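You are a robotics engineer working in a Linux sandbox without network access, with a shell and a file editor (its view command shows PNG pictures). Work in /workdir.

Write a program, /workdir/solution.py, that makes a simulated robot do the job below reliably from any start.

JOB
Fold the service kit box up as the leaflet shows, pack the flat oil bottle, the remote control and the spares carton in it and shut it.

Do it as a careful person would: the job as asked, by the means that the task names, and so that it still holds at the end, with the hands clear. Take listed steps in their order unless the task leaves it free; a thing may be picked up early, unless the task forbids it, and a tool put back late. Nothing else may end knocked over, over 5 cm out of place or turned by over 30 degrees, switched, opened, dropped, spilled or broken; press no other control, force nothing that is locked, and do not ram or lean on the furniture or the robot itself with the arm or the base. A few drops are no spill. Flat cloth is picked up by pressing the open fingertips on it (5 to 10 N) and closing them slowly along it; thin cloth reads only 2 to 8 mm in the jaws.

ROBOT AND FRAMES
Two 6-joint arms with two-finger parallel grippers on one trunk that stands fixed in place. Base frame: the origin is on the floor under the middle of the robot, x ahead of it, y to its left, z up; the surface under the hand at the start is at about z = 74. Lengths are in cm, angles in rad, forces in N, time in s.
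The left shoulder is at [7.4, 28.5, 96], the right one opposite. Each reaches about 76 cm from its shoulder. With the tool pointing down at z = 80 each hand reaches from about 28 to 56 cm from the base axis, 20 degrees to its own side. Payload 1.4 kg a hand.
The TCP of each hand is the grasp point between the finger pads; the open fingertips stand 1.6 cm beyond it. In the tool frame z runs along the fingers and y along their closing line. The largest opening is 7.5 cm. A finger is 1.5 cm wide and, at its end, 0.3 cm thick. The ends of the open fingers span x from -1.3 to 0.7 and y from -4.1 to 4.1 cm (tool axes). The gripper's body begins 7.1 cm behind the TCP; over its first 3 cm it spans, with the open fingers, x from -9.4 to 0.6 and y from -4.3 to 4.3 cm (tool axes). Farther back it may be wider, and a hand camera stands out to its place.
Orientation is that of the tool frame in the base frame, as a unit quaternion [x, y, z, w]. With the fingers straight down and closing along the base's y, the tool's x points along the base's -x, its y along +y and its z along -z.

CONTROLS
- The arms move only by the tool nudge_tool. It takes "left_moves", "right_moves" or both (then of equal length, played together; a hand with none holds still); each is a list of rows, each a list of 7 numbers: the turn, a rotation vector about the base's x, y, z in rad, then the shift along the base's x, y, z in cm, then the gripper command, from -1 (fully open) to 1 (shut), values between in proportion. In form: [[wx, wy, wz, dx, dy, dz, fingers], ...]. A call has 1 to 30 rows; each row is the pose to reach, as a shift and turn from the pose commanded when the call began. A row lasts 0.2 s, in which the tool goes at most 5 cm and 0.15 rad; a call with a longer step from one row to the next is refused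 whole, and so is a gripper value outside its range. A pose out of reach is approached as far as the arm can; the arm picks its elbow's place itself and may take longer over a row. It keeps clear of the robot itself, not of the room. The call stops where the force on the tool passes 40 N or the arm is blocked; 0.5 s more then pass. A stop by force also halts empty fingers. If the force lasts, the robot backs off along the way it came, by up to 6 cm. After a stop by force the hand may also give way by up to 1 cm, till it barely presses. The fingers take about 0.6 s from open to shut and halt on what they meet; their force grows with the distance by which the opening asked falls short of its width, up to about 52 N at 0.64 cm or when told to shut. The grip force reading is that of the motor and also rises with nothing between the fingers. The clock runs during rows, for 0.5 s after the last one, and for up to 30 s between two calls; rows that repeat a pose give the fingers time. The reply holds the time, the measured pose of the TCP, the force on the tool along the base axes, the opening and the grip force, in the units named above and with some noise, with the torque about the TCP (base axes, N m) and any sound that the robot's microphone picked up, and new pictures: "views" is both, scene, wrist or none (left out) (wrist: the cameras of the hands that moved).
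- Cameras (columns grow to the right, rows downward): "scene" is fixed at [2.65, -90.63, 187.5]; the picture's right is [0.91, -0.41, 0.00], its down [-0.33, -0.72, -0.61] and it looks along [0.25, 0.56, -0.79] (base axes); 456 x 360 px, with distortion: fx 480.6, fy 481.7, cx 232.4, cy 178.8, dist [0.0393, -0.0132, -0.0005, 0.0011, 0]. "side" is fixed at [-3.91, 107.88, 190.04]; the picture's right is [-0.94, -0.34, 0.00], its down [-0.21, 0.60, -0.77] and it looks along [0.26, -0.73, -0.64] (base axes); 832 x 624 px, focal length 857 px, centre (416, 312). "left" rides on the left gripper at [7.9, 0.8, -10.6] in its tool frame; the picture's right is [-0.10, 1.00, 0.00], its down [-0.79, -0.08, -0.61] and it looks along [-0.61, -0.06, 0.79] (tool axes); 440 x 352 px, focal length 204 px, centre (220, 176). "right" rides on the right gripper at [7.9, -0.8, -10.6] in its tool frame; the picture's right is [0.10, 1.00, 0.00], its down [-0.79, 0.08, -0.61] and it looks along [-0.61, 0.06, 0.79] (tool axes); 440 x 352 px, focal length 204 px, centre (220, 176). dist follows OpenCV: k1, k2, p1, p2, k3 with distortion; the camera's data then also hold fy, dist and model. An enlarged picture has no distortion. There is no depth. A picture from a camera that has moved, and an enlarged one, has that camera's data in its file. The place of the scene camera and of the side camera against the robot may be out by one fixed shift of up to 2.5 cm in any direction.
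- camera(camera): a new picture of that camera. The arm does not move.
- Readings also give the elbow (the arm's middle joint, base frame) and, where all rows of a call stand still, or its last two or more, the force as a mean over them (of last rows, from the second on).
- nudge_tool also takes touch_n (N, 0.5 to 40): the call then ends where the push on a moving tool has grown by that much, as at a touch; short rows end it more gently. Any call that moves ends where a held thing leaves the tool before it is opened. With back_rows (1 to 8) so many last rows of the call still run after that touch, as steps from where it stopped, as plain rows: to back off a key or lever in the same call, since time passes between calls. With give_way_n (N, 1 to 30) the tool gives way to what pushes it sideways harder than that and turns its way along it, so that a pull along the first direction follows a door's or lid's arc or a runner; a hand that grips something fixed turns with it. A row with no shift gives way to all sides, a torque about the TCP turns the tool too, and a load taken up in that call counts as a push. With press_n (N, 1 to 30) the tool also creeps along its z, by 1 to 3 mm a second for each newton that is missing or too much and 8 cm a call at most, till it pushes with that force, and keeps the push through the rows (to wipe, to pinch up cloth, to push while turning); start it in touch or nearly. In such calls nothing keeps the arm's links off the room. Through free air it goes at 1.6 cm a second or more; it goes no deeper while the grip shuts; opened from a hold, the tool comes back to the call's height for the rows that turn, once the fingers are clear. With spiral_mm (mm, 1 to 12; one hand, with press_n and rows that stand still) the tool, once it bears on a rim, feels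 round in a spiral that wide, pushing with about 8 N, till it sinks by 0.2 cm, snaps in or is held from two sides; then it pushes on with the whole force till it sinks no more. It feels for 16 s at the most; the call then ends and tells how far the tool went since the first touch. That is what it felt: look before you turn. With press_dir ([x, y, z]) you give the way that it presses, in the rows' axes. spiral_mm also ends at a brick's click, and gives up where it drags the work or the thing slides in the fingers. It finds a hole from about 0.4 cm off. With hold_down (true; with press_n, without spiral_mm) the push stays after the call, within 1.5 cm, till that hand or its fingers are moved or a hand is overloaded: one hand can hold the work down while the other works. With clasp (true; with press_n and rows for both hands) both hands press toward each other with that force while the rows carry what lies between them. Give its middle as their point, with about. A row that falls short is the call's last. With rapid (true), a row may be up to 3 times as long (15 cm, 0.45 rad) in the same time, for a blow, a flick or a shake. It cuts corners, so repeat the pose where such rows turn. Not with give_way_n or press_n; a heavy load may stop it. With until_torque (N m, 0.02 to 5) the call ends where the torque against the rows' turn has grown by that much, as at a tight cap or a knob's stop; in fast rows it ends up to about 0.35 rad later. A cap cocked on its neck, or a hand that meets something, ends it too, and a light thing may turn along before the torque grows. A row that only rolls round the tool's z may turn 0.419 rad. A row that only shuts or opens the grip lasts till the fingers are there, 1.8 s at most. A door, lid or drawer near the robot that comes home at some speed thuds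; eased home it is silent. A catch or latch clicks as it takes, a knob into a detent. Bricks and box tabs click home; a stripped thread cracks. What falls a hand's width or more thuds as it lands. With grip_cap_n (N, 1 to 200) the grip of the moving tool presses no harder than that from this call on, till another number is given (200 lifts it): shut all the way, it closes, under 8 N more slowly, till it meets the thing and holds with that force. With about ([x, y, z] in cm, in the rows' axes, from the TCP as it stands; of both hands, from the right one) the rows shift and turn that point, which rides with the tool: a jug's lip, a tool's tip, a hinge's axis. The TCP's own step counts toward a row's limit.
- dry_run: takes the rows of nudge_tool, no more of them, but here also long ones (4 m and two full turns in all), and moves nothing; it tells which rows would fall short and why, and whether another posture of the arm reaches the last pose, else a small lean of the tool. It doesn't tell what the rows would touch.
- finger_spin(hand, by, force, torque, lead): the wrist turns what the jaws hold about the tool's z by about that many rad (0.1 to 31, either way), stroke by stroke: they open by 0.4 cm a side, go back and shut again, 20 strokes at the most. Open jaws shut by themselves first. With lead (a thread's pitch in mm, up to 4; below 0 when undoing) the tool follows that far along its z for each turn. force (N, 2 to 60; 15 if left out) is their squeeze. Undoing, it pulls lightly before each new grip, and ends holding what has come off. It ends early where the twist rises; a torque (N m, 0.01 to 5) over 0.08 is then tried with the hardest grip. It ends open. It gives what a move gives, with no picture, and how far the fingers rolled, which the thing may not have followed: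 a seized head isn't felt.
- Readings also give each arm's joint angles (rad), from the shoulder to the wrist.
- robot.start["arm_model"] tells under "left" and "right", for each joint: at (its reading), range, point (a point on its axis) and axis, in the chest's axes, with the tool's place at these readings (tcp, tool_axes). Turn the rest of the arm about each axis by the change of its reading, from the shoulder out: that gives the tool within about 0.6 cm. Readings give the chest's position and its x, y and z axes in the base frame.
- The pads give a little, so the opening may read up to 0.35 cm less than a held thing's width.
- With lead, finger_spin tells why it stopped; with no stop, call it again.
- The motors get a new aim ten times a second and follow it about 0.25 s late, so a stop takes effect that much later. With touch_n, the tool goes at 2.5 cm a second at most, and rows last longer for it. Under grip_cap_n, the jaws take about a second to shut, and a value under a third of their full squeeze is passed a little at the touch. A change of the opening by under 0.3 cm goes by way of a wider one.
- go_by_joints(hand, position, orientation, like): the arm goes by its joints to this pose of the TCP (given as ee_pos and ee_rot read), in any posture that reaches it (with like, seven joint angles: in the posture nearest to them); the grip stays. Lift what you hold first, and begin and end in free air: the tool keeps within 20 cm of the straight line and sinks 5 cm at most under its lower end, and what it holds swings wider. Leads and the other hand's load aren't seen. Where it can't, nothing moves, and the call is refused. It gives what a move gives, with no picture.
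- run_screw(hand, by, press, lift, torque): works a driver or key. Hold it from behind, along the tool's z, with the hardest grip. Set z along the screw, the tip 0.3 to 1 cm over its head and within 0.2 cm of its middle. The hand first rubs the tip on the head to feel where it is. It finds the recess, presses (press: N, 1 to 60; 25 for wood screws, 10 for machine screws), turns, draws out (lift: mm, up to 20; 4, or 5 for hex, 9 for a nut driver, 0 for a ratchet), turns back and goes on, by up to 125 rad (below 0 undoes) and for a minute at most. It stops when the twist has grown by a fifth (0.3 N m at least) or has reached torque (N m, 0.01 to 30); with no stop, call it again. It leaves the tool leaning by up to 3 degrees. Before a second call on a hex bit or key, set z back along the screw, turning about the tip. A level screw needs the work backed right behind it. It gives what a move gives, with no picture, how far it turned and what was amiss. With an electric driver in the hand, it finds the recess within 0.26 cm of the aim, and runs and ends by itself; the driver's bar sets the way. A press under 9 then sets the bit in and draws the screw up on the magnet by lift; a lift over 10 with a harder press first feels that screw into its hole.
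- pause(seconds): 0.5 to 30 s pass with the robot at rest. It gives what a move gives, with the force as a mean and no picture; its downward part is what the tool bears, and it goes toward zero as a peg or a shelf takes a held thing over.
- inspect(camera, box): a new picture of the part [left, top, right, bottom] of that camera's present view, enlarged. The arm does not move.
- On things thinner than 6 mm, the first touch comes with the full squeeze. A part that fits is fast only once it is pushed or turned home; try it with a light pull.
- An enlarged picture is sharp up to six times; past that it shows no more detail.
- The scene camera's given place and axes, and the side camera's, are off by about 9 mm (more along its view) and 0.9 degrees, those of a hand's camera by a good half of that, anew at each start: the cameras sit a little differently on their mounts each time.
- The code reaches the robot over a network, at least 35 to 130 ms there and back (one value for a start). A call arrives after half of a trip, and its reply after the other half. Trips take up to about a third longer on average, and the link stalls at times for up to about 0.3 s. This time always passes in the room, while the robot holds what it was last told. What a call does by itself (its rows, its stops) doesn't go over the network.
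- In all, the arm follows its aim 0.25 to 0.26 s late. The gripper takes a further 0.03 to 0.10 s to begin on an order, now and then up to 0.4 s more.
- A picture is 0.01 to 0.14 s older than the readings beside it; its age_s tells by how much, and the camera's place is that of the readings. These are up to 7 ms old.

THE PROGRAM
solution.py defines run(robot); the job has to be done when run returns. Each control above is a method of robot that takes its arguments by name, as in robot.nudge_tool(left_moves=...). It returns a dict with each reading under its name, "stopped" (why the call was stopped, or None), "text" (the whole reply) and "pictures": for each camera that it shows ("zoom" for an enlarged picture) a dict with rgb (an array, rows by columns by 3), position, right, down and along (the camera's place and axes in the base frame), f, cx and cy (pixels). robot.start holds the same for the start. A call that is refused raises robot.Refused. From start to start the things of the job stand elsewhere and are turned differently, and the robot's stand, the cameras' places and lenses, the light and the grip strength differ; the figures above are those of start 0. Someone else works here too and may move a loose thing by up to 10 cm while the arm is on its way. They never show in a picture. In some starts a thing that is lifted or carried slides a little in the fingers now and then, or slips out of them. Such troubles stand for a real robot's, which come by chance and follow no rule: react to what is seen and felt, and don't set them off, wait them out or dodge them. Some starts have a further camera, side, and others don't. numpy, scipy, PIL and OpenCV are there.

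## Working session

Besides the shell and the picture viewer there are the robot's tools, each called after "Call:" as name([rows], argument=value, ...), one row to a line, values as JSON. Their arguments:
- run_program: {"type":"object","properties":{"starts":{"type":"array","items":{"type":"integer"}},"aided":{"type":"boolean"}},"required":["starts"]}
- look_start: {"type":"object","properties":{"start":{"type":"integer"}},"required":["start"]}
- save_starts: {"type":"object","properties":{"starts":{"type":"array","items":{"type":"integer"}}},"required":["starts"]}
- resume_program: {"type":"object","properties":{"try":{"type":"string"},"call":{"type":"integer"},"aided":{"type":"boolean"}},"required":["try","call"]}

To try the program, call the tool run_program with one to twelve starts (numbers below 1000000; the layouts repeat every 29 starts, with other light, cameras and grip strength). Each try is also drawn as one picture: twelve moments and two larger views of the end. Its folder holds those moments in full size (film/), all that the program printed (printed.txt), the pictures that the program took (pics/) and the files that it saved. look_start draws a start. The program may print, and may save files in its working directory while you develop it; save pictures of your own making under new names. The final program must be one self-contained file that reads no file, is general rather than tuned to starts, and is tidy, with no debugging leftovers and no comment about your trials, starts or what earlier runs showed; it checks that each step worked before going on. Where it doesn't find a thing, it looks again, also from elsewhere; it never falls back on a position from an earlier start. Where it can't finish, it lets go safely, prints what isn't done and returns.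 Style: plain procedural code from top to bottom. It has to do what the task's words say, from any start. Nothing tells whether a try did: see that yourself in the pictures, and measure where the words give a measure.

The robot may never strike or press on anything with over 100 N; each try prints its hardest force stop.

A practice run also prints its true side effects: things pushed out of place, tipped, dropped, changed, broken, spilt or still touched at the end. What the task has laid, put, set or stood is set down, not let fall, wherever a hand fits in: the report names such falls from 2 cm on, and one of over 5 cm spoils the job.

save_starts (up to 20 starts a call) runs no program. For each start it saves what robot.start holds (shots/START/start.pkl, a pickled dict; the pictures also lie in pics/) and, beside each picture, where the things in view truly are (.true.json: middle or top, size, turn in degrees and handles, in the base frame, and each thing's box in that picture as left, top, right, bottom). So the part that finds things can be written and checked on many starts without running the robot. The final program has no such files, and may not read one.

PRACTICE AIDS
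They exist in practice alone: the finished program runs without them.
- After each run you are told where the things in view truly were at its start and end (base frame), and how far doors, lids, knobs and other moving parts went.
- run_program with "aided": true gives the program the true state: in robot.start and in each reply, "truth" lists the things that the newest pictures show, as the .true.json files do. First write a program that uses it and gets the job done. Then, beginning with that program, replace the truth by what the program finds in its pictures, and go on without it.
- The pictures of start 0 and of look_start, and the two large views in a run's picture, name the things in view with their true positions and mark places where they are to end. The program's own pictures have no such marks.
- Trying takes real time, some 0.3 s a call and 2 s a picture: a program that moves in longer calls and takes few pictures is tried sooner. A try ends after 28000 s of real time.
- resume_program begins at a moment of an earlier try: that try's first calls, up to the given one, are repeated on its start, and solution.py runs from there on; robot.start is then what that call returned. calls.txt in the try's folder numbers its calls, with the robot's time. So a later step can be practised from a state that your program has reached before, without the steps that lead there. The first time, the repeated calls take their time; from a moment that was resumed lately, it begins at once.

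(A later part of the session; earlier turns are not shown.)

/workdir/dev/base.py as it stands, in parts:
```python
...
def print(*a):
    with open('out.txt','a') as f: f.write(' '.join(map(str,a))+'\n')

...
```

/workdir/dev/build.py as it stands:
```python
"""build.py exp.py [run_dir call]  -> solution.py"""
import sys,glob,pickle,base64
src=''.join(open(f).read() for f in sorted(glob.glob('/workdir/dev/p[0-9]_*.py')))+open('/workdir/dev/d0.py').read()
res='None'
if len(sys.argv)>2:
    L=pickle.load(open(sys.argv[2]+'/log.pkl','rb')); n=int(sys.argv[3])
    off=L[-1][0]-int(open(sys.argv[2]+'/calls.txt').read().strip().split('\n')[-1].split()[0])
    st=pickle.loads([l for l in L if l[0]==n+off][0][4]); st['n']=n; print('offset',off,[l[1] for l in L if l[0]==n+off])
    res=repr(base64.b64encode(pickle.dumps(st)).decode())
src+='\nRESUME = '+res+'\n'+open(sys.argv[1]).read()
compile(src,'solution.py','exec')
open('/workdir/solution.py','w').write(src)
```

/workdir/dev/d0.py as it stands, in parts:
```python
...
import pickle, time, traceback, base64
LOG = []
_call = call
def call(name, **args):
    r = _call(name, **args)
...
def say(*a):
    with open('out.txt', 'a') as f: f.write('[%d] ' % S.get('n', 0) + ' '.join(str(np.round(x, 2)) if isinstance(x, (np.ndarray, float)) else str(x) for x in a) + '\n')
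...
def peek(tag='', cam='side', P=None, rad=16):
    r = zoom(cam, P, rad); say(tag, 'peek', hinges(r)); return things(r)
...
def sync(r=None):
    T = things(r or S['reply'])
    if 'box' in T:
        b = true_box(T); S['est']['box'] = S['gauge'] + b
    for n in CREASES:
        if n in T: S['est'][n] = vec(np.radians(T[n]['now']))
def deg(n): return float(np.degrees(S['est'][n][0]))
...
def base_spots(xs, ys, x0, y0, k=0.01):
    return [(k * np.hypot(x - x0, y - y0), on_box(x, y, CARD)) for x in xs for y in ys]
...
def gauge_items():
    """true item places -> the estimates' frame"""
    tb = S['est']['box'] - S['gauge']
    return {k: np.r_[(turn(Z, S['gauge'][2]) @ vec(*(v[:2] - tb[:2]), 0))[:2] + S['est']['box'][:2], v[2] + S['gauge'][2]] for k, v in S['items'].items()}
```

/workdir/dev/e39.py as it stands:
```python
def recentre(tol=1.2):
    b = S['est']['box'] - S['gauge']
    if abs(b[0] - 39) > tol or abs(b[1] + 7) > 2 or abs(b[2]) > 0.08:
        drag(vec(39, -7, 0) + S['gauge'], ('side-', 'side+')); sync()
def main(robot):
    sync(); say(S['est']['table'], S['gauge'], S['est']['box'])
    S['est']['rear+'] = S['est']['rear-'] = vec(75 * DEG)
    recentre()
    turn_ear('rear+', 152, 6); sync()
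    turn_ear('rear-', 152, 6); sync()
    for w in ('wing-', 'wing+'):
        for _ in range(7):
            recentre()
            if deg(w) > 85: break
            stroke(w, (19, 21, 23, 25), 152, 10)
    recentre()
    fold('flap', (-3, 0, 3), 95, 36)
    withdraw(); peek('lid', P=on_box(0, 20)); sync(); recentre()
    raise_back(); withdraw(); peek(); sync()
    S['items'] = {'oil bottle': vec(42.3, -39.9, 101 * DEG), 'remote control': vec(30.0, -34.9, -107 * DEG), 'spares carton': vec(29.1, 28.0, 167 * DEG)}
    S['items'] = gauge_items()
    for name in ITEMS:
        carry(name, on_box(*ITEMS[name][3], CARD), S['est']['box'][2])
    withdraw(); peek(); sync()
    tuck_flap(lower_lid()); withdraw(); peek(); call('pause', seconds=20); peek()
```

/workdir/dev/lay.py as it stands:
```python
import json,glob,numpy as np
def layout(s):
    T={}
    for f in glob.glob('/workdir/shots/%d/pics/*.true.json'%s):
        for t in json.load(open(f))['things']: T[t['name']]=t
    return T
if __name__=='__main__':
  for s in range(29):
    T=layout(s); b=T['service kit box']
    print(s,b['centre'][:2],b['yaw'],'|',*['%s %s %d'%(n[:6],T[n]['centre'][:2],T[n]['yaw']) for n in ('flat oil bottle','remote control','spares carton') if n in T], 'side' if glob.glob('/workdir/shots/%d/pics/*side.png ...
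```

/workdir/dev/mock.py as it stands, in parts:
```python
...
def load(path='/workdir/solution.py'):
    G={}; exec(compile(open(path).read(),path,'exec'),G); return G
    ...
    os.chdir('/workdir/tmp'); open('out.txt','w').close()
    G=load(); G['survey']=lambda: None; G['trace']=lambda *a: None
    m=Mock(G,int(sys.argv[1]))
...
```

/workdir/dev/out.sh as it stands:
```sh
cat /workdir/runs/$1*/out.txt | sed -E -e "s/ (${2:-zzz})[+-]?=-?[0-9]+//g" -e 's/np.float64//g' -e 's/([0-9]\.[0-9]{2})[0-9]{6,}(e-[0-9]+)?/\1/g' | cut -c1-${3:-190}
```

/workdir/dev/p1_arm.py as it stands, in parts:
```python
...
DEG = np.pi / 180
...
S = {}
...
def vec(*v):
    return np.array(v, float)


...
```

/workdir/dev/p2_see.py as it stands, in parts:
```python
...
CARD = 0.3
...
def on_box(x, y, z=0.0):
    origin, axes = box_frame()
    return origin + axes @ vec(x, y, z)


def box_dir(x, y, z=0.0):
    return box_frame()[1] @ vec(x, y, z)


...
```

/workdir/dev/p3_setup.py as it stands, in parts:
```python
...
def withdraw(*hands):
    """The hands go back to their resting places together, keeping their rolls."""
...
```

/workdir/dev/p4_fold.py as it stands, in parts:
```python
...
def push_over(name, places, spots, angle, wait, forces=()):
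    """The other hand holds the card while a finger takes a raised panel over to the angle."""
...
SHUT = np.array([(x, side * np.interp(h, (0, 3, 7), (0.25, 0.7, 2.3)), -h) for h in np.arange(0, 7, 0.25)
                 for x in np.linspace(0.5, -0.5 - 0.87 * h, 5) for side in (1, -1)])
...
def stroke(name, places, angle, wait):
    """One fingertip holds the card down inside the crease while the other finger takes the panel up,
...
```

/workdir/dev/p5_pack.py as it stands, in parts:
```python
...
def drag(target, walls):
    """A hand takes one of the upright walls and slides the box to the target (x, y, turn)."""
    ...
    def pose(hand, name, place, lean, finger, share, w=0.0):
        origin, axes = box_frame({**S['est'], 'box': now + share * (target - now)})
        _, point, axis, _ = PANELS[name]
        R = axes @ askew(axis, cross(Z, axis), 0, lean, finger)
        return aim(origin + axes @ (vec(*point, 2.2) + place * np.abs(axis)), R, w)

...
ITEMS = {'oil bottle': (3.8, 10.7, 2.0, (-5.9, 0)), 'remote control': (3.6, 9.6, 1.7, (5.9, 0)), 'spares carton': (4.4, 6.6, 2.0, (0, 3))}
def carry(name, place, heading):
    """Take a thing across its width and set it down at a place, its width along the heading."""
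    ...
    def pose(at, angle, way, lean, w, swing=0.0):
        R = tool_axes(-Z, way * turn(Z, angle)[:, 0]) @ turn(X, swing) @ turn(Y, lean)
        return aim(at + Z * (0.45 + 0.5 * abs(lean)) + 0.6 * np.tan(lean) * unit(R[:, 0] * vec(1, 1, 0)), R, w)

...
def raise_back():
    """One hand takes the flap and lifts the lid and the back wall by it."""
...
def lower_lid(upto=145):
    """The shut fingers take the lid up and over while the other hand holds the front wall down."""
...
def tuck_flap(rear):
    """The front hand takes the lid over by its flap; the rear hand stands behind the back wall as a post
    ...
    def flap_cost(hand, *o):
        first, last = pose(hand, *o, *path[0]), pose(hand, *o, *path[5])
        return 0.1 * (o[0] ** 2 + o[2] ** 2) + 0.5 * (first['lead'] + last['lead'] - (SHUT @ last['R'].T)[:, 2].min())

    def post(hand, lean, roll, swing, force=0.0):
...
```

```bash
cd /workdir && python3 - <<'E'
import re
s=open('dev/p5_pack.py').read()
s=s.replace("""        first, last = pose(hand, *o, *path[0]), pose(hand, *o, *path[5])
        return 0.1 * (o[0] ** 2 + o[2] ** 2) + 0.5 * (first['lead'] + last['lead'] - (SHUT @ last['R'].T)[:, 2].min())
""","""        first, last = pose(hand, *o, *path[0]), pose(hand, *o, *path[-1])
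        return (0.1 * (o[0] ** 2 + o[2] ** 2) + 0.3 * first['lead'] + last['lead'] - 0.5 * (SHUT @ last['R'].T)[:, 2].min()
                + 0.5 * abs(last['R'][:, 2] @ box_dir(0, 1) - 0.65))
""")
open('dev/p5_pack.py','w').write(s)
import pickle
L=pickle.load(open('runs/041_start7/log.pkl','rb'))
for l in L[:12]:
    st=pickle.loads(l[4]); print(l[0], st['est']['table'], st['gauge'], st['est']['box'])
E
python3 dev/build.py dev/e39.py runs/041_start7 275 && timeout 500 python3 dev/mock.py 7 runs/041_start7 275 | cut -c1-260 | grep -v '^\[[0-9]*\] stroke' | tail -30
```

```text
266 [74.26864453] [0.74478016 0.7784924  0.01603314] [42.14478016 -7.1215076  -0.16747443]
267 [74.26864453] [0.74478016 0.7784924  0.01603314] [42.14478016 -7.1215076  -0.16747443]
268 [74.26864453] [0.74478016 0.7784924  0.01603314] [42.14478016 -7.1215076  -0.16747443]
269 [74.26864453] [0.74478016 0.7784924  0.01603314] [42.14478016 -7.1215076  -0.16747443]
270 [74.26864453] [0.74478016 0.7784924  0.01603314] [42.14478016 -7.1215076  -0.16747443]
271 [74.26864453] [0.74478016 0.7784924  0.01603314] [42.14478016 -7.1215076  -0.16747443]
272 [74.26864453] [0.74478016 0.7784924  0.01603314] [42.14478016 -7.1215076  -0.16747443]
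273 [74.26864453] [0.74478016 0.7784924  0.01603314] [42.14478016 -7.1215076  -0.16747443]
274 [74.26864453] [0.74478016 0.7784924  0.01603314] [42.14478016 -7.1215076  -0.16747443]
275 [74.26864453] [0.74478016 0.7784924  0.01603314] [42.14478016 -7.1215076  -0.16747443]
276 [74.26864453] [0.74478016 0.7784924  0.01603314] [39.5 -6.   0. ]
277 [74.26864453] [0.74478016 0.7784924  0.01603314] [ 3.94447802e+01 -5.92150760e+00  7.85893073e-03]
offset 0 ['nudge_tool']
[275] [74.27] [0.74 0.78 0.02] [39.44 -5.92  0.01]
[275] high [np.float64(1.6), np.float64(1.9), np.float64(2.3)] [ 1.76 -6.19  0.28]
[275] ear rear+ left (0.25, np.float64(-1.8), -0.5) hold [ 0.  -2.   0.3] [ 0.21  0.14 -0.97]
[290] high [np.float64(1.6), np.float64(1.9), np.float64(2.0)] [-0.06 -0.06  0.55]
[290] ear rear- left (0.45, np.float64(-1.8), -0.25) hold [ 0.  -2.   0.3] [ 0.04  0.03 -1.  ]
[497] lid peek 
[497] raise left (0, np.float64(-0.1499999999999999), 1, -30, 80) hold [0.  0.  0.3] [ 0.04  0.03 -1.  ]
[512]  peek 
[512] carry oil bottle right (1, -1, np.float64(1.1102230246251565e-16), 0)
[522] carry remote control right (-1, -1, np.float64(1.1102230246251565e-16), 0)
[532] carry spares carton left (1, 1, np.float64(1.1102230246251565e-16), 0)
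[546]  peek 
[546] lower left (0.05, np.float64(-1.5), 0) hold [ 3.   -7.95  5.1 ] [-0.15  0.46 -0.88] [0.39 0.84 0.37]
[557] tuck (0.45, np.float64(0.6000000000000003), 0.5) [np.float64(0.26), np.float64(0.24), np.float64(0.25)] [ 0.14  0.6  -0.79] [array([ 0.01879239, -2.39116561,  0.00097836]), array([-0.07904576, 10.05787332, -3.66087956]), array([-0.08291909, 10.55072052, 
[560] post (0.05, np.float64(-0.8999999999999999), -0.25) [np.float64(0.33842549571985747), np.float64(0.33842549571985747)] [-0.12 -0.22 -0.97]
[571]  peek 
[573]  peek 
[585]  peek 
[587]  peek 
 cpu 15.9 sim 664 calls 299
```

Call:
resume_program(try="041_start7", call=275, aided=true)

```text
start 7: the program ran to its end; ended at 889 s after 142 calls; force stops 0; side effects: none; picture: runs/053_start7/film.png
truly, at the start (base frame, cm): service kit box middle [41.3, -7.9, 74.1], turned -10.0 degrees; flat oil bottle middle [42.3, -39.9, 75.0], turned 101.0 degrees; service kit box inside top [41.3, -7.7, 74.3], turned -10.0 degrees; remote control middle [30.0, -34.9, 74.8], turned -107.0 degrees; spares carton middle [30.3, 27.5, 75.0], turned -177.0 degrees; service kit box left back ear middle [30.9, 4.7, 74.1], turned to 0.0 degrees (shut 90.0, open 0.0); service kit box inner wall middle [38.4, -23.6, 74.1], turned to -0.0 degrees (shut 90.0, open 0.0); service kit box wall top middle [38.9, -21.0, 74.1], turned to -0.0 degrees (shut 90.0, open 0.0); service kit box front wall middle [39.4, -18.3, 74.1], turned to -0.0 degrees (shut 90.0, open 0.0); service kit box left side middle [28.9, -5.6, 74.1], turned to 0.0 degrees (shut 90.0, open 0.0); service kit box left front ear middle [27.0, -16.2, 74.1], turned to -0.0 degrees (shut 90.0, open 0.0); service kit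 box left lid wing middle [33.7, 14.8, 74.1], turned to 0.0 degrees (shut 90.0, open 0.0); service kit box back wall middle [43.2, 2.5, 74.1], turned to -0.0 degrees (shut 90.0, open 0.0); service kit box right front ear middle [51.7, -20.7, 74.1], turned to -0.0 degrees (shut 90.0, open 0.0); service kit box lid middle [45.0, 12.4, 74.1], turned to 0.0 degrees (shut 90.0, open 0.0); service kit box right side middle [53.7, -10.1, 74.1], turned to 0.0 degrees (shut 90.0, open 0.0)
truly, at the end (base frame, cm): service kit box middle [38.8, -6.8, 74.2], turned 1.0 degrees; flat oil bottle middle [42.3, -39.9, 75.0], turned 101.0 degrees; service kit box inside top [38.8, -6.6, 74.3], turned 1.0 degrees; remote control middle [30.0, -34.9, 74.8], turned -107.0 degrees; spares carton middle [28.9, 28.0, 75.0], turned 163.0 degrees; service kit box right lid wing middle [50.1, 14.3, 74.5], turned to 10.8 degrees (shut 90.0, open 0.0); service kit box lid middle [38.6, 13.8, 74.1], turned to 0.0 degrees (shut 90.0, open 0.0); service kit box right back ear middle [46.2, 1.1, 76.6], turned to 90.9 degrees (shut 90.0, open 0.0); service kit box lid flap middle [38.4, 23.4, 74.2], turned to 0.3 degrees (shut 90.0, open 0.0); service kit box back wall middle [38.7, 3.8, 74.2], turned to -0.0 degrees (shut 90.0, open 0.0); service kit box right side middle [49.0, -6.7, 76.6], turned to 89.8 degrees (shut 90.0, open 0.0); service kit box left lid wing middle [28.9, 14.0, 76.0], turned to 91.5 degrees (shut 90.0, open 0.0); service kit box left back ear middle [31.3, 1.0, 76.6], turned to 87.7 degrees (shut 90.0, open 0.0); service kit box wall top middle [38.9, -14.7, 79.0], turned to 79.9 degrees (shut 90.0, open 0.0); service kit box left front ear middle [31.7, -14.7, 76.6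], turned to 89.6 degrees (shut 90.0, open 0.0); service kit box front wall middle [38.9, -15.0, 76.6], turned to 89.5 degrees (shut 90.0, open 0.0)
truly, parts that move: service kit box left back ear turns from 90 (shut) to 0 (open) degrees: 0 at the start, -29.9 to 148.3 on the way, 87.7 at the end; service kit box inner wall turns from 90 (shut) to 0 (open) degrees: -0 at the start, -0 to 112.1 on the way, 99.2 at the end; service kit box wall top turns from 90 (shut) to 0 (open) degrees: -0 at the start, -1.2 to 98 on the way, 79.9 at the end; service kit box front wall turns from 90 (shut) to 0 (open) degrees: -0 at the start, -0.2 to 90.6 on the way, 89.5 at the end; service kit box left side turns from 90 (shut) to 0 (open) degrees: 0 at the start, 0 to 147.2 on the way, 89.9 at the end; service kit box left front ear turns from 90 (shut) to 0 (open) degrees: -0 at the start, -30 to 135.8 on the way, 89.6 at the end; service kit box left lid wing turns from 90 (shut) to 0 (open) degrees: 0 at the start, 0 to 153 on the way, 91.5 at the end; service kit box back wall turns from 90 (shut) to 0 (open) degrees: -0 at the start, -1.1 to 0.6 on the way, -0 at the end
```

```bash
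cd /workdir; sh dev/out.sh 053 'front|top|inner|side|ear|rear' | tail -75
```

```text
[315]  L -7.5,21.0,0.3 miss 0.32,-0.10,-0.43 tilt -13,-0 w 4.68 0N f 1.5,-0.0,-21.0 F -1.2,0.4,18.7 wing-=6 box [38.6, -6.7, 74.2] 0.0 t0
[316]  L -7.5,21.0,0.3 miss 0.88,-0.16,-0.87 tilt -20,-0 w 1.86 0N f 1.5,-0.0,-21.0 F -1.1,0.6,16.4 wing-=6 box [38.5, -6.8, 74.2] 0.0 t0
[318]  L -7.5,21.0,7.3 miss 0.08,0.00,-0.10 tilt -10,-0 w 7.48 0N f 0.0,0.0,0.0 F -0.3,0.6,-0.3 wing-=6 box [38.5, -6.7, 74.2] 0.0 t0
[318] stroke wing- left [21, 0, -1] 22 inside 2.2 rests 5.5
[324]  L -8.5,21.0,0.2 miss -0.25,0.02,-0.14 tilt 2,0 w 6.04 13N f 1.5,-0.0,-21.0 F -2.9,0.1,21.8 wing-=6 box [38.4, -6.8, 74.2] 0.0 t0
[325]  L -7.5,21.0,0.3 miss -0.23,0.04,-0.21 tilt -6,0 w 5.96 9N f 1.5,-0.0,-21.0 F -3.3,0.0,21.3 wing-=18
[326]  L -7.5,21.0,0.3 miss -0.19,0.12,-0.27 tilt -14,1 w 5.8 10N f 1.5,-0.0,-21.0 F -3.1,0.2,20.7 wing-=32 box [38.4, -6.7, 74.2] 0.0 t0
[327]  L -7.5,21.0,0.3 miss -0.68,0.27,-0.50 tilt -24,0 w 4.82 7N f 1.5,-0.0,-21.0 F -3.0,0.0,19.3 wing-=42 box [38.4, -6.8, 74.2] 0.0 t0
[329]  L -7.5,21.0,7.3 miss 0.01,-0.09,-0.03 tilt -10,-0 w 7.5 0N f 0.0,0.0,0.0 F 0.0,0.1,-0.7 wing-=18 box [38.6, -6.8, 74.1] -1.0 t0
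[329] stroke wing- left [21, (-1.11), -1] 30 inside 2.76 rests 18.4
[336]  L -6.9,21.0,0.3 miss -0.06,-0.13,-0.12 tilt -0,0 w 6.48 12N f 1.5,-0.0,-21.0 F -2.1,-0.8,21.0 wing-=19 box [38.6, -6.8, 74.2] -1.0 t0
[337]  L -6.9,21.0,0.3 miss -0.22,0.08,-0.27 tilt -11,0 w 5.96 10N f 2.7,-0.0,-21.0 F -3.5,0.0,20.2 wing-=36
[338]  L -6.9,21.0,0.3 miss -0.42,0.31,-0.45 tilt -21,0 w 5.16 8N f 5.1,-0.0,-21.0 F -6.0,0.7,17.7 wing-=51 box [38.7, -6.8, 74.2] -1.0 t0
[339]  L -6.9,21.0,0.3 miss -0.45,0.31,-0.82 tilt -32,0 w 3.56 9N f 6.3,-0.0,-21.0 F -7.5,0.8,16.8 wing-=49 box [39.8, -7.2, 74.2] -2.0 t0
[340]  L -6.9,21.0,0.3 miss -0.99,0.24,-0.46 tilt -32,1 w 3.56 10N f 6.3,-0.0,-21.0 F -9.4,1.4,18.6 wing-=49 box [39.9, -7.2, 74.2] -2.0 t0
[341]  L -6.9,21.0,0.3 miss -0.99,0.24,-0.46 tilt -32,1 w 3.56 10N f 6.3,-0.0,-21.0 F -9.1,0.9,18.6 wing-=49
[343]  L -6.9,21.0,7.3 miss 0.10,-0.09,-0.10 tilt -10,0 w 7.46 0N f 0.0,0.0,0.0 F 0.0,0.5,-0.7 wing-=25 box [40.1, -7.2, 74.2] -2.0 t0
[343] stroke wing- left [21, (-1.11), -1] 30 inside 2.94 rests 25.2
[350]  L -6.8,21.0,0.3 miss -0.22,-0.11,-0.18 tilt -1,0 w 6.44 8N f 1.5,0.0,-21.0 F -2.5,-0.5,20.5 wing-=27 box [40.0, -7.2, 74.2] -2.0 t0
[351]  L -6.8,21.0,0.3 miss -0.35,0.08,-0.31 tilt -11,0 w 5.74 8N f 2.7,0.0,-21.0 F -3.1,0.3,20.4 wing-=46
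[352]  L -6.8,21.0,0.3 miss -0.68,0.20,-0.58 tilt -22,0 w 4.28 6N f 5.1,0.0,-21.0 F -6.4,1.2,18.5 wing-=56 box [40.3, -7.4, 74.2] -3.0 t0
[353]  L -6.8,21.0,0.3 miss -0.16,0.19,-0.71 tilt -31,-0 w 3.36 16N f 6.3,0.0,-21.0 F -7.1,0.9,19.2 wing-=59 box [42.1, -7.6, 74.2] -3.0 t0
[354]  L -6.8,21.0,0.3 miss -0.61,0.23,-0.48 tilt -31,-0 w 3.36 16N f 6.3,0.0,-21.0 F -9.2,2.0,20.5 wing-=59
[355]  L -6.8,21.0,0.3 miss -0.61,0.23,-0.48 tilt -31,-0 w 3.36 16N f 6.3,0.0,-21.0 F -8.8,1.9,20.1 wing-=59
[357]  L -6.8,21.0,7.3 miss 0.18,-0.13,-0.01 tilt -10,-0 w 7.44 0N f 0.0,0.0,0.0 F -0.2,-0.5,0.5 wing-=30 box [42.2, -7.6, 74.2] -3.0 t0
[357] drag right ('side-', 0, (1.11), 1)
[361]  R -10.2,-0.0,2.2 miss -0.03,0.17,-0.17 tilt -0,0 w 0.22 31N f 0.0,0.0,0.0 F 0.2,-0.1,0.6 wing-=30 box [42.1, -7.4, 74.1] -2.0 t0
[362]  R -13.4,-0.1,2.2 miss -0.05,0.06,-0.12 tilt -1,0 w 0.22 31N f 0.0,0.0,0.0 F 1.3,1.0,-0.9 back=-1 wing-=30 box [38.9, -6.9, 74.3] 0.0 t0
[367]  R -13.4,-0.1,9.2 miss 0.14,0.07,0.04 tilt 0,0 w 4.02 0N f 0.0,0.0,0.0 F 0.2,0.5,-0.7 wing-=30 box [38.9, -7.1, 74.1] 0.0 t0
[367] stroke wing- left [21, (-1.11), -1] 30 inside 3.11 rests 30.5
[375]  L -6.6,21.0,0.3 miss -0.33,0.02,-0.23 tilt -1,0 w 6.4 12N f 1.5,0.0,-21.0 F -2.2,-0.5,20.9 wing-=31 box [38.9, -7.1, 74.2] 0.0 t0
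[376]  L -6.6,21.0,0.3 miss -0.72,0.08,-0.35 tilt -12,-0 w 5.12 6N f 2.7,-0.0,-21.0 F -3.1,-0.0,20.2 wing-=48 box [38.9, -7.2, 74.2] 0.0 t0
[377]  L -6.6,21.0,0.3 miss -1.25,0.28,-0.62 tilt -23,0 w 3.68 5N f 5.1,0.0,-21.0 F -6.1,0.6,18.1 wing-=58 box [39.2, -7.3, 74.2] -1.0 t0
[378]  L -6.6,21.0,0.3 miss -0.02,0.02,-0.56 tilt -30,0 w 3.16 11N f 6.3,0.0,-21.0 F -7.5,0.9,17.8 wing-=64 box [41.5, -7.6, 74.2] -1.0 t0
[379]  L -6.6,21.0,0.3 miss -0.26,0.09,-0.43 tilt -31,0 w 3.16 11N f 6.3,0.0,-21.0 F -7.2,0.6,19.3 wing-=65
[380]  L -6.6,21.0,0.3 miss -0.26,0.09,-0.43 tilt -31,0 w 3.16 11N f 6.3,0.0,-21.0 F -6.7,0.4,19.2 wing-=65 box [41.6, -7.6, 74.2] -1.0 t0
[382]  L -6.6,21.0,7.3 miss 0.08,-0.06,0.01 tilt -10,-0 w 7.5 0N f 0.0,0.0,0.0 F 1.0,-0.1,-0.8 wing-=35 box [41.7, -7.5, 74.2] -1.0 t0
[382] drag right ('side-', 0, (1.11), 1)
[386]  R -10.1,0.0,2.2 miss -0.00,-0.11,-0.21 tilt 0,-1 w 0.22 31N f 0.0,0.0,0.0 F -0.3,-0.4,0.6 wing-=35 box [41.7, -7.4, 74.2] 0.0 t0
[387]  R -12.8,0.4,2.2 miss 0.12,-0.19,-0.04 tilt 0,-1 w 0.22 31N f 0.0,0.0,0.0 F 0.6,1.1,-1.0 back=-1 wing-=35 box [39.2, -7.1, 74.5] 0.0 t0
[392]  R -12.8,0.4,9.2 miss 0.15,-0.02,0.01 tilt 0,0 w 4.02 0N f 0.0,0.0,0.0 F 0.1,-0.1,-0.8 wing-=35 box [39.0, -6.7, 74.2] 0.0 t0
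[392] stroke wing- left [21, (-1.11), -1] 30 inside 3.27 rests 34.6
[400]  L -6.4,21.0,0.3 miss 0.70,-0.13,-0.14 tilt 1,-0 w 4.8 6N f 1.5,0.0,-21.0 F -0.3,0.2,18.6 wing-=67 box [38.9, -6.8, 74.2] 0.0 t0
[401]  L -6.4,21.0,0.3 miss 0.70,0.10,-0.40 tilt -9,0 w 3.2 11N f 2.7,-0.0,-21.0 F -2.8,0.6,18.8 wing-=101
[402]  L -6.4,21.0,0.3 miss 0.16,0.31,-0.69 tilt -20,1 w 1.76 5N f 5.1,0.0,-21.0 F -5.5,1.2,18.7 wing-=148
[403]  L -6.4,21.0,0.3 miss -0.39,0.46,-0.63 tilt -30,1 w 1.3 10N f 6.3,-0.0,-21.0 F -7.6,1.7,17.2 wing-=153
[404]  L -6.4,21.0,0.3 miss -0.58,0.46,-0.55 tilt -31,1 w 1.28 9N f 6.3,-0.0,-21.0 F -8.7,1.7,18.9 wing-=153
[405]  L -6.4,21.0,0.3 miss -0.59,0.46,-0.54 tilt -31,1 w 1.24 17N f 6.3,-0.0,-21.0 F -6.5,0.3,19.0 wing-=153
[408]  L -6.4,21.0,7.3 miss 0.06,-0.09,0.06 tilt -10,-0 w 7.44 0N f 0.0,0.0,0.0 F 0.0,1.4,-0.7 wing-=92 box [39.0, -6.7, 74.2] 0.0 t0
[408] stroke wing+ left [21, 0, 1] 22 inside 2.2 rests 0.2
[412]  L 8.5,21.0,0.2 miss 0.20,-0.37,-0.42 tilt -2,-1 w 5.28 16N f -1.5,-0.0,-21.0 F 2.3,-0.4,18.7 wing-=92 box [39.1, -6.7, 74.2] 0.0 t0
[413]  L 7.5,21.0,0.3 miss 0.46,-0.36,-0.43 tilt 6,-1 w 5.24 14N f -1.5,-0.0,-21.0 F 3.9,-0.5,18.9 wing+=12 wing-=92
[414]  L 7.5,21.0,0.3 miss 0.30,-0.34,-0.44 tilt 14,-1 w 5.16 9N f -1.5,-0.0,-21.0 F 4.2,-0.0,18.1 wing+=23 wing-=92
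[415]  L 7.5,21.0,0.3 miss 0.37,-0.40,-0.60 tilt 22,-2 w 4.22 0N f -1.5,-0.0,-21.0 F 5.1,-0.4,16.4 wing+=11 wing-=92
[417]  L 7.5,21.0,7.3 miss 0.04,0.15,-0.18 tilt 10,0 w 7.5 0N f 0.0,0.0,0.0 F -0.9,0.7,-0.9 wing+=11 wing-=92 box [38.8, -6.8, 74.2] 1.0 t0
[417] Traceback (most recent call last):
  File "solution.py", line 1298, in run
    main(robot)
    ~~~~^^^^^^^
  File "solution.py", line 1357, in main
    stroke(w, (19, 21, 23, 25), 152, 10)
    ~~~~~~^^^^^^^^^^^^^^^^^^^^^^^^^^^^^^
  File "solution.py", line 981, in stroke
    hand, (*option, top) = choose(
                           ~~~~~~^
        lambda hand, place, lean, finger, top: [pose(place, lean, finger, -3, 6.5, 21), pose(place, lean, finger, top, 4, 21)],
        ^^^^^^^^^^^^^^^^^^^^^^^^^^^^^^^^^^^^^^^^^^^^^^^^^^^^^^^^^^^^^^^^^^^^^^^^^^^^^^^^^^^^^^^^^^^^^^^^^^^^^^^^^^^^^^^^^^^^^^^
        (places, (0,) if rests < 14 * DEG else np.arange(-0.4, 0.41, 0.1), (1, -1), (last, last - 4, last - 8)),
        ^^^^^^^^^^^^^^^^^^^^^^^^^^^^^^^^^^^^^^^^^^^^^^^^^^^^^^^^^^^^^^^^^^^^^^^^^^^^^^^^^^^^^^^^^^^^^^^^^^^^^^^^
        lambda hand, place, lean, finger, top: 0.01 * abs(place - np.mean(places)) + 0.9 * lean ** 2 - 0.02 * top)
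        ^^^^^^^^^^^^^^^^^^^^^^^^^^^^^^^^^^^^^^^^^^^^^^^^^^^^^^^^^^^^^^^^^^^^^^^^^^^^^^^^^^^^^^^^^^^^^^^^^^^^^^^^^^
  File "solution.py", line 626, in choose
    raise Trouble('no hand can reach the work')
<run_path>.Trouble: no hand can reach the work
```

```bash
cd /workdir && cat > dev/e40.py <<'E'
def recentre(tol=1.2):
    b = S['est']['box'] - S['gauge']
    if abs(b[0] - 39) > tol or abs(b[1] + 7) > 2 or abs(b[2]) > 0.08:
        drag(vec(39, -7, 0) + S['gauge'], ('side-', 'side+')); sync()
def main(robot):
    sync(); say(S['est']['table'], S['gauge'], S['est']['box'], deg('wing+'))
    push_over('wing+', (19, 21, 23, 25), base_spots((-1, 2, 5), (14.5, 16, 18), 2, 17), 148, 12, (8, 11, 13)); sync()
    withdraw(); peek('lid', P=on_box(0, 20)); sync()
    stroke('flap', (-3, 0, 3), 95, 10)
    S['est']['flap'] = np.maximum(S['est']['flap'], 10 * DEG)
    push_over('flap', (-4, 0, 4), base_spots((-4, 0, 4), (19, 21, 23), 0, 23), 92, 1); sync()
    withdraw(); peek('lid', P=on_box(0, 20)); sync(); recentre()
    if MOCK: S['est']['flap'] = vec(45 * DEG); S['est']['wing+'] = vec(90 * DEG)
    raise_back(); withdraw(); peek(); sync()
    S['items'] = {'oil bottle': vec(42.3, -39.9, 101 * DEG), 'remote control': vec(30.0, -34.9, -107 * DEG), 'spares carton': vec(28.9, 28.0, 163 * DEG)}
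    S['items'] = gauge_items()
    for name in ITEMS:
        carry(name, on_box(*ITEMS[name][3], CARD), S['est']['box'][2])
    withdraw(); peek(); sync()
    tuck_flap(lower_lid()); withdraw(); peek(); call('pause', seconds=20); peek()
E
python3 - <<'E'
s=open('/workdir/dev/d0.py').read()
if 'MOCK' not in s:
    s=s.replace("LOG = []\n","LOG = []\nMOCK = False\n",1)
    open('/workdir/dev/d0.py','w').write(s)
s=open('/workdir/dev/mock.py').read()
if "G['MOCK']" not in s:
    s=s.replace("G=load(); G['survey']","G=load(); G['MOCK']=True; G['survey']")
    open('/workdir/dev/mock.py','w').write(s)
E
python3 dev/build.py dev/e40.py runs/053_start7 417 && timeout 500 python3 dev/mock.py 7 runs/053_start7 417 | sed 's/np.float64//g' | cut -c1-220 | tail -30
```

```text
offset 0 ['nudge_tool']
[417] [74.27] [0.74 0.78 0.02] [39.54 -6.02  0.03] 10.8
[417] push wing+ left (23, -0.2, (-0.29999999999999993), -1) hold [-1.  14.5  0.3] [ 0.03  0.04 -1.  ]
[441] lid peek 
[441] stroke flap left [0, 0, 1] 22 inside 2.2 rests 0.3
[450] push flap left (4, -0.2, (0.30000000000000016), 1) hold [-4.  19.   0.3] [ 0.03  0.04 -1.  ]
[469] lid peek 
[469] raise left (0, (-0.29999999999999993), 1, -30, 60) hold [0.  0.  0.3] [ 0.04  0.03 -1.  ]
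[484]  peek 
[484] carry oil bottle right (1, -1, (1.1102230246251565e-16), 0)
[494] carry remote control right (-1, -1, (1.1102230246251565e-16), 0)
[504] carry spares carton left (1, 1, (1.1102230246251565e-16), 0)
[518]  peek 
[518] lower left (0.05, (-1.5), 0) hold [-6.   -7.95  5.1 ] [ 0.24  0.42 -0.87] [0.8  0.42 0.43]
[529] tuck (0.45, (0.6000000000000003), 0.75) [(0.16), (0.16), (0.2)] [-0.    0.75 -0.66] [array([-0.0010858 ,  0.03968533, -1.7011839 ]), array([-0.27778903, 10.15302207, -3.69678072]), array([-0.29070358, 10.62504137, 
[532] post (0.05, (-0.8999999999999999), -0.25) [(0.34587434309365567), (0.34587434309365567)] [-0.12 -0.22 -0.97]
[543]  peek 
[545]  peek 
[557]  peek 
[559]  peek 
 cpu 10.0 sim 347 calls 128
```

Call:
resume_program(try="053_start7", call=417, aided=true)

```text
start 7: the program ran to its end; ended at 1002 s after 55 calls; force stops 0; side effects: kit box lid is still touched; picture: runs/054_start7/film.png
truly, at the start (base frame, cm): service kit box middle [41.3, -7.9, 74.1], turned -10.0 degrees; flat oil bottle middle [42.3, -39.9, 75.0], turned 101.0 degrees; service kit box inside top [41.3, -7.7, 74.3], turned -10.0 degrees; remote control middle [30.0, -34.9, 74.8], turned -107.0 degrees; spares carton middle [30.3, 27.5, 75.0], turned -177.0 degrees; service kit box left back ear middle [30.9, 4.7, 74.1], turned to 0.0 degrees (shut 90.0, open 0.0); service kit box inner wall middle [38.4, -23.6, 74.1], turned to -0.0 degrees (shut 90.0, open 0.0); service kit box wall top middle [38.9, -21.0, 74.1], turned to -0.0 degrees (shut 90.0, open 0.0); service kit box front wall middle [39.4, -18.3, 74.1], turned to -0.0 degrees (shut 90.0, open 0.0); service kit box left side middle [28.9, -5.6, 74.1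], turned to 0.0 degrees (shut 90.0, open 0.0); service kit box left front ear middle [27.0, -16.2, 74.1], turned to -0.0 degrees (shut 90.0, open 0.0); service kit box left lid wing middle [33.7, 14.8, 74.1], turned to 0.0 degrees (shut 90.0, open 0.0); service kit box back wall middle [43.2, 2.5, 74.1], turned to -0.0 degrees (shut 90.0, open 0.0); service kit box right front ear middle [51.7, -20.7, 74.1], turned to -0.0 degrees (shut 90.0, open 0.0); service kit box lid middle [45.0, 12.4, 74.1], turned to 0.0 degrees (shut 90.0, open 0.0); service kit box right side middle [53.7, -10.1, 74.1], turned to 0.0 degrees (shut 90.0, open 0.0)
truly, at the end (base frame, cm): service kit box middle [38.9, -6.8, 74.2], turned 1.0 degrees; flat oil bottle middle [42.3, -39.9, 75.0], turned 101.0 degrees; service kit box inside top [38.9, -6.6, 74.3], turned 1.0 degrees; remote control middle [30.0, -34.9, 74.8], turned -107.0 degrees; spares carton middle [28.7, 28.1, 75.0], turned 162.0 degrees; service kit box lid middle [38.5, 13.8, 74.1], turned to 0.1 degrees (shut 90.0, open 0.0); service kit box lid flap middle [38.3, 23.4, 74.6], turned to 14.8 degrees (shut 90.0, open 0.0); service kit box left lid wing middle [28.8, 13.9, 76.0], turned to 91.4 degrees (shut 90.0, open 0.0); service kit box back wall middle [38.7, 3.8, 74.1], turned to -0.1 degrees (shut 90.0, open 0.0); service kit box right lid wing middle [49.5, 14.3, 75.5], turned to 46.7 degrees (shut 90.0, open 0.0); service kit box left back ear middle [31.3, 1.0, 76.6], turned to 87.5 degrees (shut 90.0, open 0.0); service kit box right back ear middle [46.2, 1.1, 76.6], turned to 90.7 degrees (shut 90.0, open 0.0); service kit box left side middle [28.7, -7.0, 76.6], turned to 89.8 degrees (shut 90.0, open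 0.0); service kit box right side middle [49.0, -6.6, 76.6], turned to 89.7 degrees (shut 90.0, open 0.0); red lead middle [31.0, 46.7, 74.3]; service kit box inner wall middle [39.0, -14.3, 76.7], turned to 99.1 degrees (shut 90.0, open 0.0)
truly, parts that move: service kit box left back ear turns from 90 (shut) to 0 (open) degrees: 0 at the start, 0 to 148.3 on the way, 87.5 at the end; service kit box inner wall turns from 90 (shut) to 0 (open) degrees: -0 at the start, -0 to 99.2 on the way, 99.1 at the end; service kit box wall top turns from 90 (shut) to 0 (open) degrees: -0 at the start, -0 to 79.9 on the way, 79.9 at the end; service kit box front wall turns from 90 (shut) to 0 (open) degrees: -0 at the start, -0 to 89.5 on the way, 89.5 at the end; service kit box left side turns from 90 (shut) to 0 (open) degrees: 0 at the start, 0 to 90.2 on the way, 89.8 at the end; service kit box left front ear turns from 90 (shut) to 0 (open) degrees: -0 at the start, -0 to 89.6 on the way, 89.6 at the end; service kit box left lid wing turns from 90 (shut) to 0 (open) degrees: 0 at the start, 0 to 153 on the way, 91.4 at the end; service kit box back wall turns from 90 (shut) to 0 (open) degrees: -0 at the start, -1.1 to 0.5 on the way, -0.1 at the end
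```

```bash
cd /workdir; sh dev/out.sh 054 'front|top|inner|side|ear|rear' | tail -75
```

```text
[417] [74.27] [0.74 0.78 0.02] [39.54 -6.02  0.03] 10.8
[417] push wing+ left (23, -0.2, (-0.29), -1) hold [-1.  14.5  0.3] [ 0.03  0.04 -1.  ]
[421]  R -1.0,14.5,0.3 miss -0.18,0.34,0.48 tilt 2,2 w 0.0 43N f 0.0,0.0,-22.0 F -0.9,-1.0,24.7 wing+=11 wing-=91 box [38.8, -6.8, 74.2] 1.0 t0
[427]  L 14.4,23.0,0.0 miss 0.09,0.24,-0.19 tilt -11,-16 w 6.56 0N f 0.0,0.0,-2.5 F -0.7,0.8,3.3 wing+=11 wing-=91
[428]  L 13.7,23.0,-0.2 miss -0.90,0.10,-0.05 tilt -13,-17 w 6.58 2N f -5.0,-0.0,0.0 F 6.1,-0.1,0.3 wing+=11 wing-=91
[429]  L 13.1,23.0,1.4 miss -0.73,0.05,-0.10 tilt -13,-17 w 6.62 4N f -8.6,-0.0,0.4 F 8.7,0.5,-0.9 wing+=32 wing-=91
[430]  L 12.5,23.0,2.3 miss -0.56,0.13,-0.33 tilt -13,-17 w 6.6 3N f -7.2,0.0,-0.3 F 8.5,-0.1,-0.7 wing+=44 wing-=91
[431]  L 11.5,23.0,2.6 miss -0.22,0.10,-0.23 tilt -12,-17 w 6.6 2N f -5.5,-0.0,-0.1 F 7.3,0.6,-1.2 wing+=55 wing-=91
[432]  L 10.3,23.0,2.8 miss -0.05,0.16,0.20 tilt -12,-18 w 6.6 2N f -4.8,-0.1,0.5 F 6.8,-0.2,0.6 wing+=72 wing-=91
[433] NOTE ['left hand out of reach, approached as far as the arm can: row 1 (row 1: the arm would meet the other arm; short by 0.3 cm and 0.0 rad)']
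[433]  L 9.3,23.0,2.8 miss 0.58,0.07,0.32 tilt -12,-18 w 6.58 2N f -5.5,-0.5,-1.2 F 7.3,0.5,1.5 wing+=77 wing-=91
[434] NOTE ['left hand out of reach, approached as far as the arm can: row 2 (row 2: the arm would meet the other arm; short by 0.6 cm and 0.017 rad)']
[434]  L 8.6,23.0,2.5 miss 1.15,0.04,0.42 tilt -11,-18 w 6.58 3N f -5.2,-0.7,-3.5 F 5.6,0.6,1.7 wing+=80 wing-=91
[435] NOTE ['left hand out of reach, approached as far as the arm can: row 2 (row 2: the arm would meet the other arm; short by 0.3 cm and 0.0 rad)']
[435]  L 7.9,23.0,2.1 miss 1.78,0.05,0.39 tilt -10,-18 w 6.6 2N f -4.8,-1.0,-5.4 F 7.2,0.1,0.9 wing+=80 wing-=91
[436] NOTE ['left hand out of reach, approached as far as the arm can: row 1 (row 1: the arm would meet the other arm; short by 1.1 cm and 0.035 rad)']
[436]  L 7.9,23.0,2.1 miss 1.84,0.01,0.42 tilt -10,-18 w 6.6 2N f -6.1,-1.1,-5.5 F 5.3,-0.4,1.6 wing+=80 wing-=91
[437]  L 7.8,23.0,2.0 miss 1.89,0.23,0.12 tilt -10,-17 w 6.58 2N f -5.1,0.0,-6.1 F 5.1,-1.0,1.4 wing+=80 wing-=91
[438]  L 7.6,23.0,1.8 miss 1.92,0.30,-0.04 tilt -10,-16 w 6.6 3N f -6.5,0.0,-8.9 F 7.8,-0.9,2.4 wing+=82 wing-=91
[439]  L 7.5,23.0,1.7 miss 1.94,0.49,-0.45 tilt -9,-15 w 6.6 3N f -6.9,-0.0,-11.0 F 8.5,-1.6,2.4 wing+=81 wing-=91
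[440]  R -1.0,14.5,0.3 miss -0.18,0.32,0.44 tilt 2,2 w 0.0 43N f 0.0,0.0,-22.0 F -1.3,-0.9,25.2 wing+=81 wing-=91
[441]  L 12.1,23.0,8.7 miss 3.45,0.10,1.21 tilt -7,-18 w 6.56 0N f 0.0,0.0,0.0 F -0.8,0.2,-1.0 wing+=47 wing-=91 box [38.9, -6.8, 74.2] 1.0 t0
[444] lid peek wing+=47 wing-=91
[444] stroke flap left [0, 0, 1] 22 inside 2.2 rests 0.5
[452]  L 0.0,27.0,0.2 miss 0.04,0.48,-0.42 tilt -0,-2 w 5.8 11N f -0.0,-1.5,-21.0 F -0.5,1.9,19.1 flap=1 wing+=47 wing-=91 box [38.9, -6.5, 74.2] 1.0 t0
[453]  L 0.0,26.1,0.3 miss 0.04,0.39,-0.43 tilt -0,5 w 5.76 9N f -0.0,-1.5,-21.0 F -1.0,3.8,19.4 flap=12 wing+=47 wing-=91
[454]  L 0.0,26.1,0.3 miss 0.00,0.27,-0.42 tilt -0,13 w 5.62 13N f -0.0,-1.5,-21.0 F -0.9,3.4,18.6 flap=24 wing+=47 wing-=91
[455]  L 0.0,26.1,0.3 miss 0.05,0.42,-0.51 tilt -1,22 w 4.98 6N f -0.0,-1.5,-21.0 F -1.3,4.0,18.0 flap=34 wing+=47 wing-=91 box [38.9, -6.6, 74.2] 1.0 t0
[457]  L 0.0,26.1,7.3 miss 0.16,0.12,0.11 tilt 0,10 w 7.36 0N f 0.0,0.0,0.0 F -0.3,0.2,-0.3 flap=13 wing+=47 wing-=91 box [38.9, -6.8, 74.2] 1.0 t0
[457] push flap left (4, -0.2, (0.30), 1) hold [-4.  19.   0.3] [ 0.03  0.04 -1.  ]
[461]  R -4.0,19.0,0.3 miss 0.06,0.48,0.55 tilt 3,2 w 0.0 43N f 0.0,0.0,-22.0 F -1.3,-1.0,25.4 flap=13 wing+=47 wing-=91
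[466]  L 4.0,32.8,0.0 miss 0.11,-0.05,-0.13 tilt -17,-11 w 6.54 0N f 0.0,0.0,-2.5 F -0.7,0.1,5.0 flap=13 wing+=47 wing-=91
[467]  L 4.0,32.1,-0.1 miss 0.03,-0.08,0.05 tilt -18,-12 w 6.6 3N f -0.0,-5.0,0.0 F -1.5,6.3,1.4 flap=14 wing+=47 wing-=91
[468] NOTE ['left hand out of reach, approached as far as the arm can: row 3 (row 3: the arm would meet the other arm; short by 0.6 cm and 0.017 rad)']
[468]  L 4.0,31.5,1.4 miss 0.01,0.27,-1.09 tilt -18,-12 w 6.62 4N f -0.0,-9.5,1.6 F -0.2,8.9,0.5 flap=22 wing+=47 wing-=91
[469] NOTE ['left hand out of reach, approached as far as the arm can: row 2 (row 2: the arm would meet the other arm; short by 0.4 cm and 0.017 rad)']
[469]  L 4.0,30.9,2.1 miss 0.02,0.83,-1.65 tilt -18,-12 w 6.62 3N f 0.0,-8.4,0.8 F 2.6,7.8,-1.5 flap=25 wing+=47 wing-=91
[470] NOTE ['left hand out of reach, approached as far as the arm can: row 1 (row 1: the arm would meet the other arm; short by 0.9 cm and 0.0 rad)']
[470]  L 4.0,29.7,2.5 miss 0.04,1.90,-1.86 tilt -18,-12 w 6.6 4N f 0.6,-8.2,3.7 F 0.7,7.9,-0.2 flap=29 wing+=47 wing-=91
[471] NOTE ['left hand out of reach, approached as far as the arm can: row 1 (row 1: the arm would meet the other arm; short by 1.5 cm and 0.035 rad)']
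[471]  L 4.0,28.3,2.7 miss 0.07,3.25,-1.89 tilt -18,-12 w 6.6 4N f 1.1,-11.3,7.1 F 1.1,7.5,-0.2 flap=29 wing+=47 wing-=91
[472] Traceback (most recent call last):
  File "solution.py", line 1299, in run
    main(robot)
    ~~~~^^^^^^^
  File "solution.py", line 1354, in main
    push_over('flap', (-4, 0, 4), base_spots((-4, 0, 4), (19, 21, 23), 0, 23), 92, 1); sync()
    ~~~~~~~~~^^^^^^^^^^^^^^^^^^^^^^^^^^^^^^^^^^^^^^^^^^^^^^^^^^^^^^^^^^^^^^^^^^^^^^^^
  File "solution.py", line 839, in push_over
    push(hand, [pose(*option, a) for a in np.r_[np.linspace(min(begin + 38, upto), upto, int((upto - begin) / 20)), upto]], views=V)
    ~~~~^^^^^^^^^^^^^^^^^^^^^^^^^^^^^^^^^^^^^^^^^^^^^^^^^^^^^^^^^^^^^^^^^^^^^^^^^^^^^^^^^^^^^^^^^^^^^^^^^^^^^^^^^^^^^^^^^^^^^^^^^^^^
  File "solution.py", line 741, in push
    raise Trouble('the %s hand lost its touch' % hand)
<run_path>.Trouble: the left hand lost its touch
```

```bash
cd /workdir && cut -c1-420 runs/028_*/out.txt | head -20; grep -c "other arm" runs/*/out.txt | grep -v ":0"; python3 - <<'E'
import pickle
L=pickle.load(open('runs/028_start7/log.pkl','rb')) if __import__('os').path.exists('runs/028_start7/log.pkl') else None
print([ (l[1],l[3]) for l in L][:2] if L else None)
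E
```

```text
[35] right hand would fall short: row 24, 25, 26 (row 24: the arm would meet the other arm; short by 0.4 cm and 0.0 rad; no clear posture reaches the last pose from here; it does with the tool turned by [0.244, -0.052, 0.052] rad about the base axes)
[35] right hand would fall short: row 12, 13, 14, 15, 16, 17, 18, 19, 20, 21, 22, 23, 24, 25, 26 (row 12: the arm would meet the other arm; short by 0.8 cm and 0.0 rad; no clear posture reaches the last pose from here)
[35] right hand would fall short: row 19, 20, 21, 22, 23, 24, 25, 26 (row 19: the arm would meet the other arm; short by 1.1 cm and 0.0 rad; no clear posture reaches the last pose from here; it does with the tool turned by [0.314, 0.401, 0.087] rad about the base axes)
[35] right hand would fall short: row 12, 13, 14, 15, 16, 17, 18, 19, 20, 21, 22, 23, 24, 25, 26 (row 12: the arm would meet the other arm; short by 0.7 cm and 0.0 rad; no clear posture reaches the last pose from here)
[35] right hand would fall short: row 14, 15, 16, 17, 18, 19, 20, 21, 22, 23, 24, 25 (row 14: the arm would meet the other arm; short by 0.6 cm and 0.0 rad; no clear posture reaches the last pose from here)
[35] right hand would fall short: row 17, 18, 19, 20, 21, 22, 23, 24, 25, 26 (row 17: the arm would meet the other arm; short by 0.5 cm and 0.0 rad; no clear posture reaches the last pose from here; it does with the tool turned by [0.419, -0.297, -0.087] rad about the base axes)
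runs/026_start7/out.txt:1
runs/027_start7/out.txt:1
runs/028_start7/out.txt:6
runs/032_start7/out.txt:8
runs/054_start7/out.txt:8
[('nudge_tool', {'stopped': None, 'time_s': 2.8, 'left_ee_pos': [30.19, 32.19, 95.91], 'left_ee_rot': [-0.042, 0.999, 0.006, 0.008], 'left_ft_force': [2.1, -0.9, 0.0], 'left_ft_torque': [0.0, 0.02, 0.01], 'left_grip_width': 7.5, 'left_finger_force': 0.0, 'left_joint angles': [-0.082, 0.045, 0.0, 1.859, 1.222, 1.583, 0.002], 'left_elbow': [9.21, 30.3, 122.39], 'right_ee_pos': [30.32, -31.96, 95.84], 'right_ee_rot': [0.04, 0.999, 0.0, 0.009], 'right_ft_force': [0.1, -0.7, 0.3], 'right_ft_torque': [-0.03, 0.02, -0.03], 'right_grip_width': 7.5, 'right_finger_force': 0.0, 'right_joint angles': [-0.082, 0.049, 0.0, 1.859, 1.216, 1.569, -0.002], 'right_elbow': [9.31, -30.29, 122.38], "left joints allow a turn about the tool's z of": [2.094, -2.094], "right joints allow a turn about the tool's z of": [2.094, -2.094], 'chest position': [0.01, -0.01, 96.0], 'chest axes': [[1.0, 0.0, 0.0], [0.0, 1.0, 0.0], [0.0, 0.0, 1.0]], 'pics': {}}), ('nudge_tool', {'stopped': None, 'time_s': 5.8, 'left_ee_pos': [39.61, -4.49, 81.9], 'left_ee_rot': [-0.407, 0.908, 0.062, 0.076], 'left_ft_force': [-1.9, 3.3, -0.9], 'left_ft_torque': [-0.03, -0.01, -0.02], 'left_grip_width': 7.5, 'left_finger_force': 0.1, 'left_joint angles': [0.773, 1.014, 0.0, 0.937, 1.25, 1.759, 1.621], 'left_elbow': [23.51, 12.89, 109.91], 'right_ee_pos': [30.3, -31.97, 95.84], 'right_ee_rot': [0.04, 0.999, 0.0, 0.009], 'right_ft_force': [1.4, 0.5, 0.8], 'right_ft_torque': [-0.03, -0.01, -0.03], 'right_grip_width': 7.5, 'right_finger_force': 0.0, 'right_joint angles': [-0.082, 0.047, 0.0, 1.861, 1.216, 1.569, -0.002], 'right_elbow': [9.31, -30.29, 122.38], "left joints allow a turn about the tool's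 z of": [0.698, -0.349], 'chest position': [0.01, -0.01, 96.0], 'chest axes': [[1.0, 0.0, 0.0], [0.0, 1.0, 0.0], [0.0, 0.0, 1.0]], 'pics': {}})]
```

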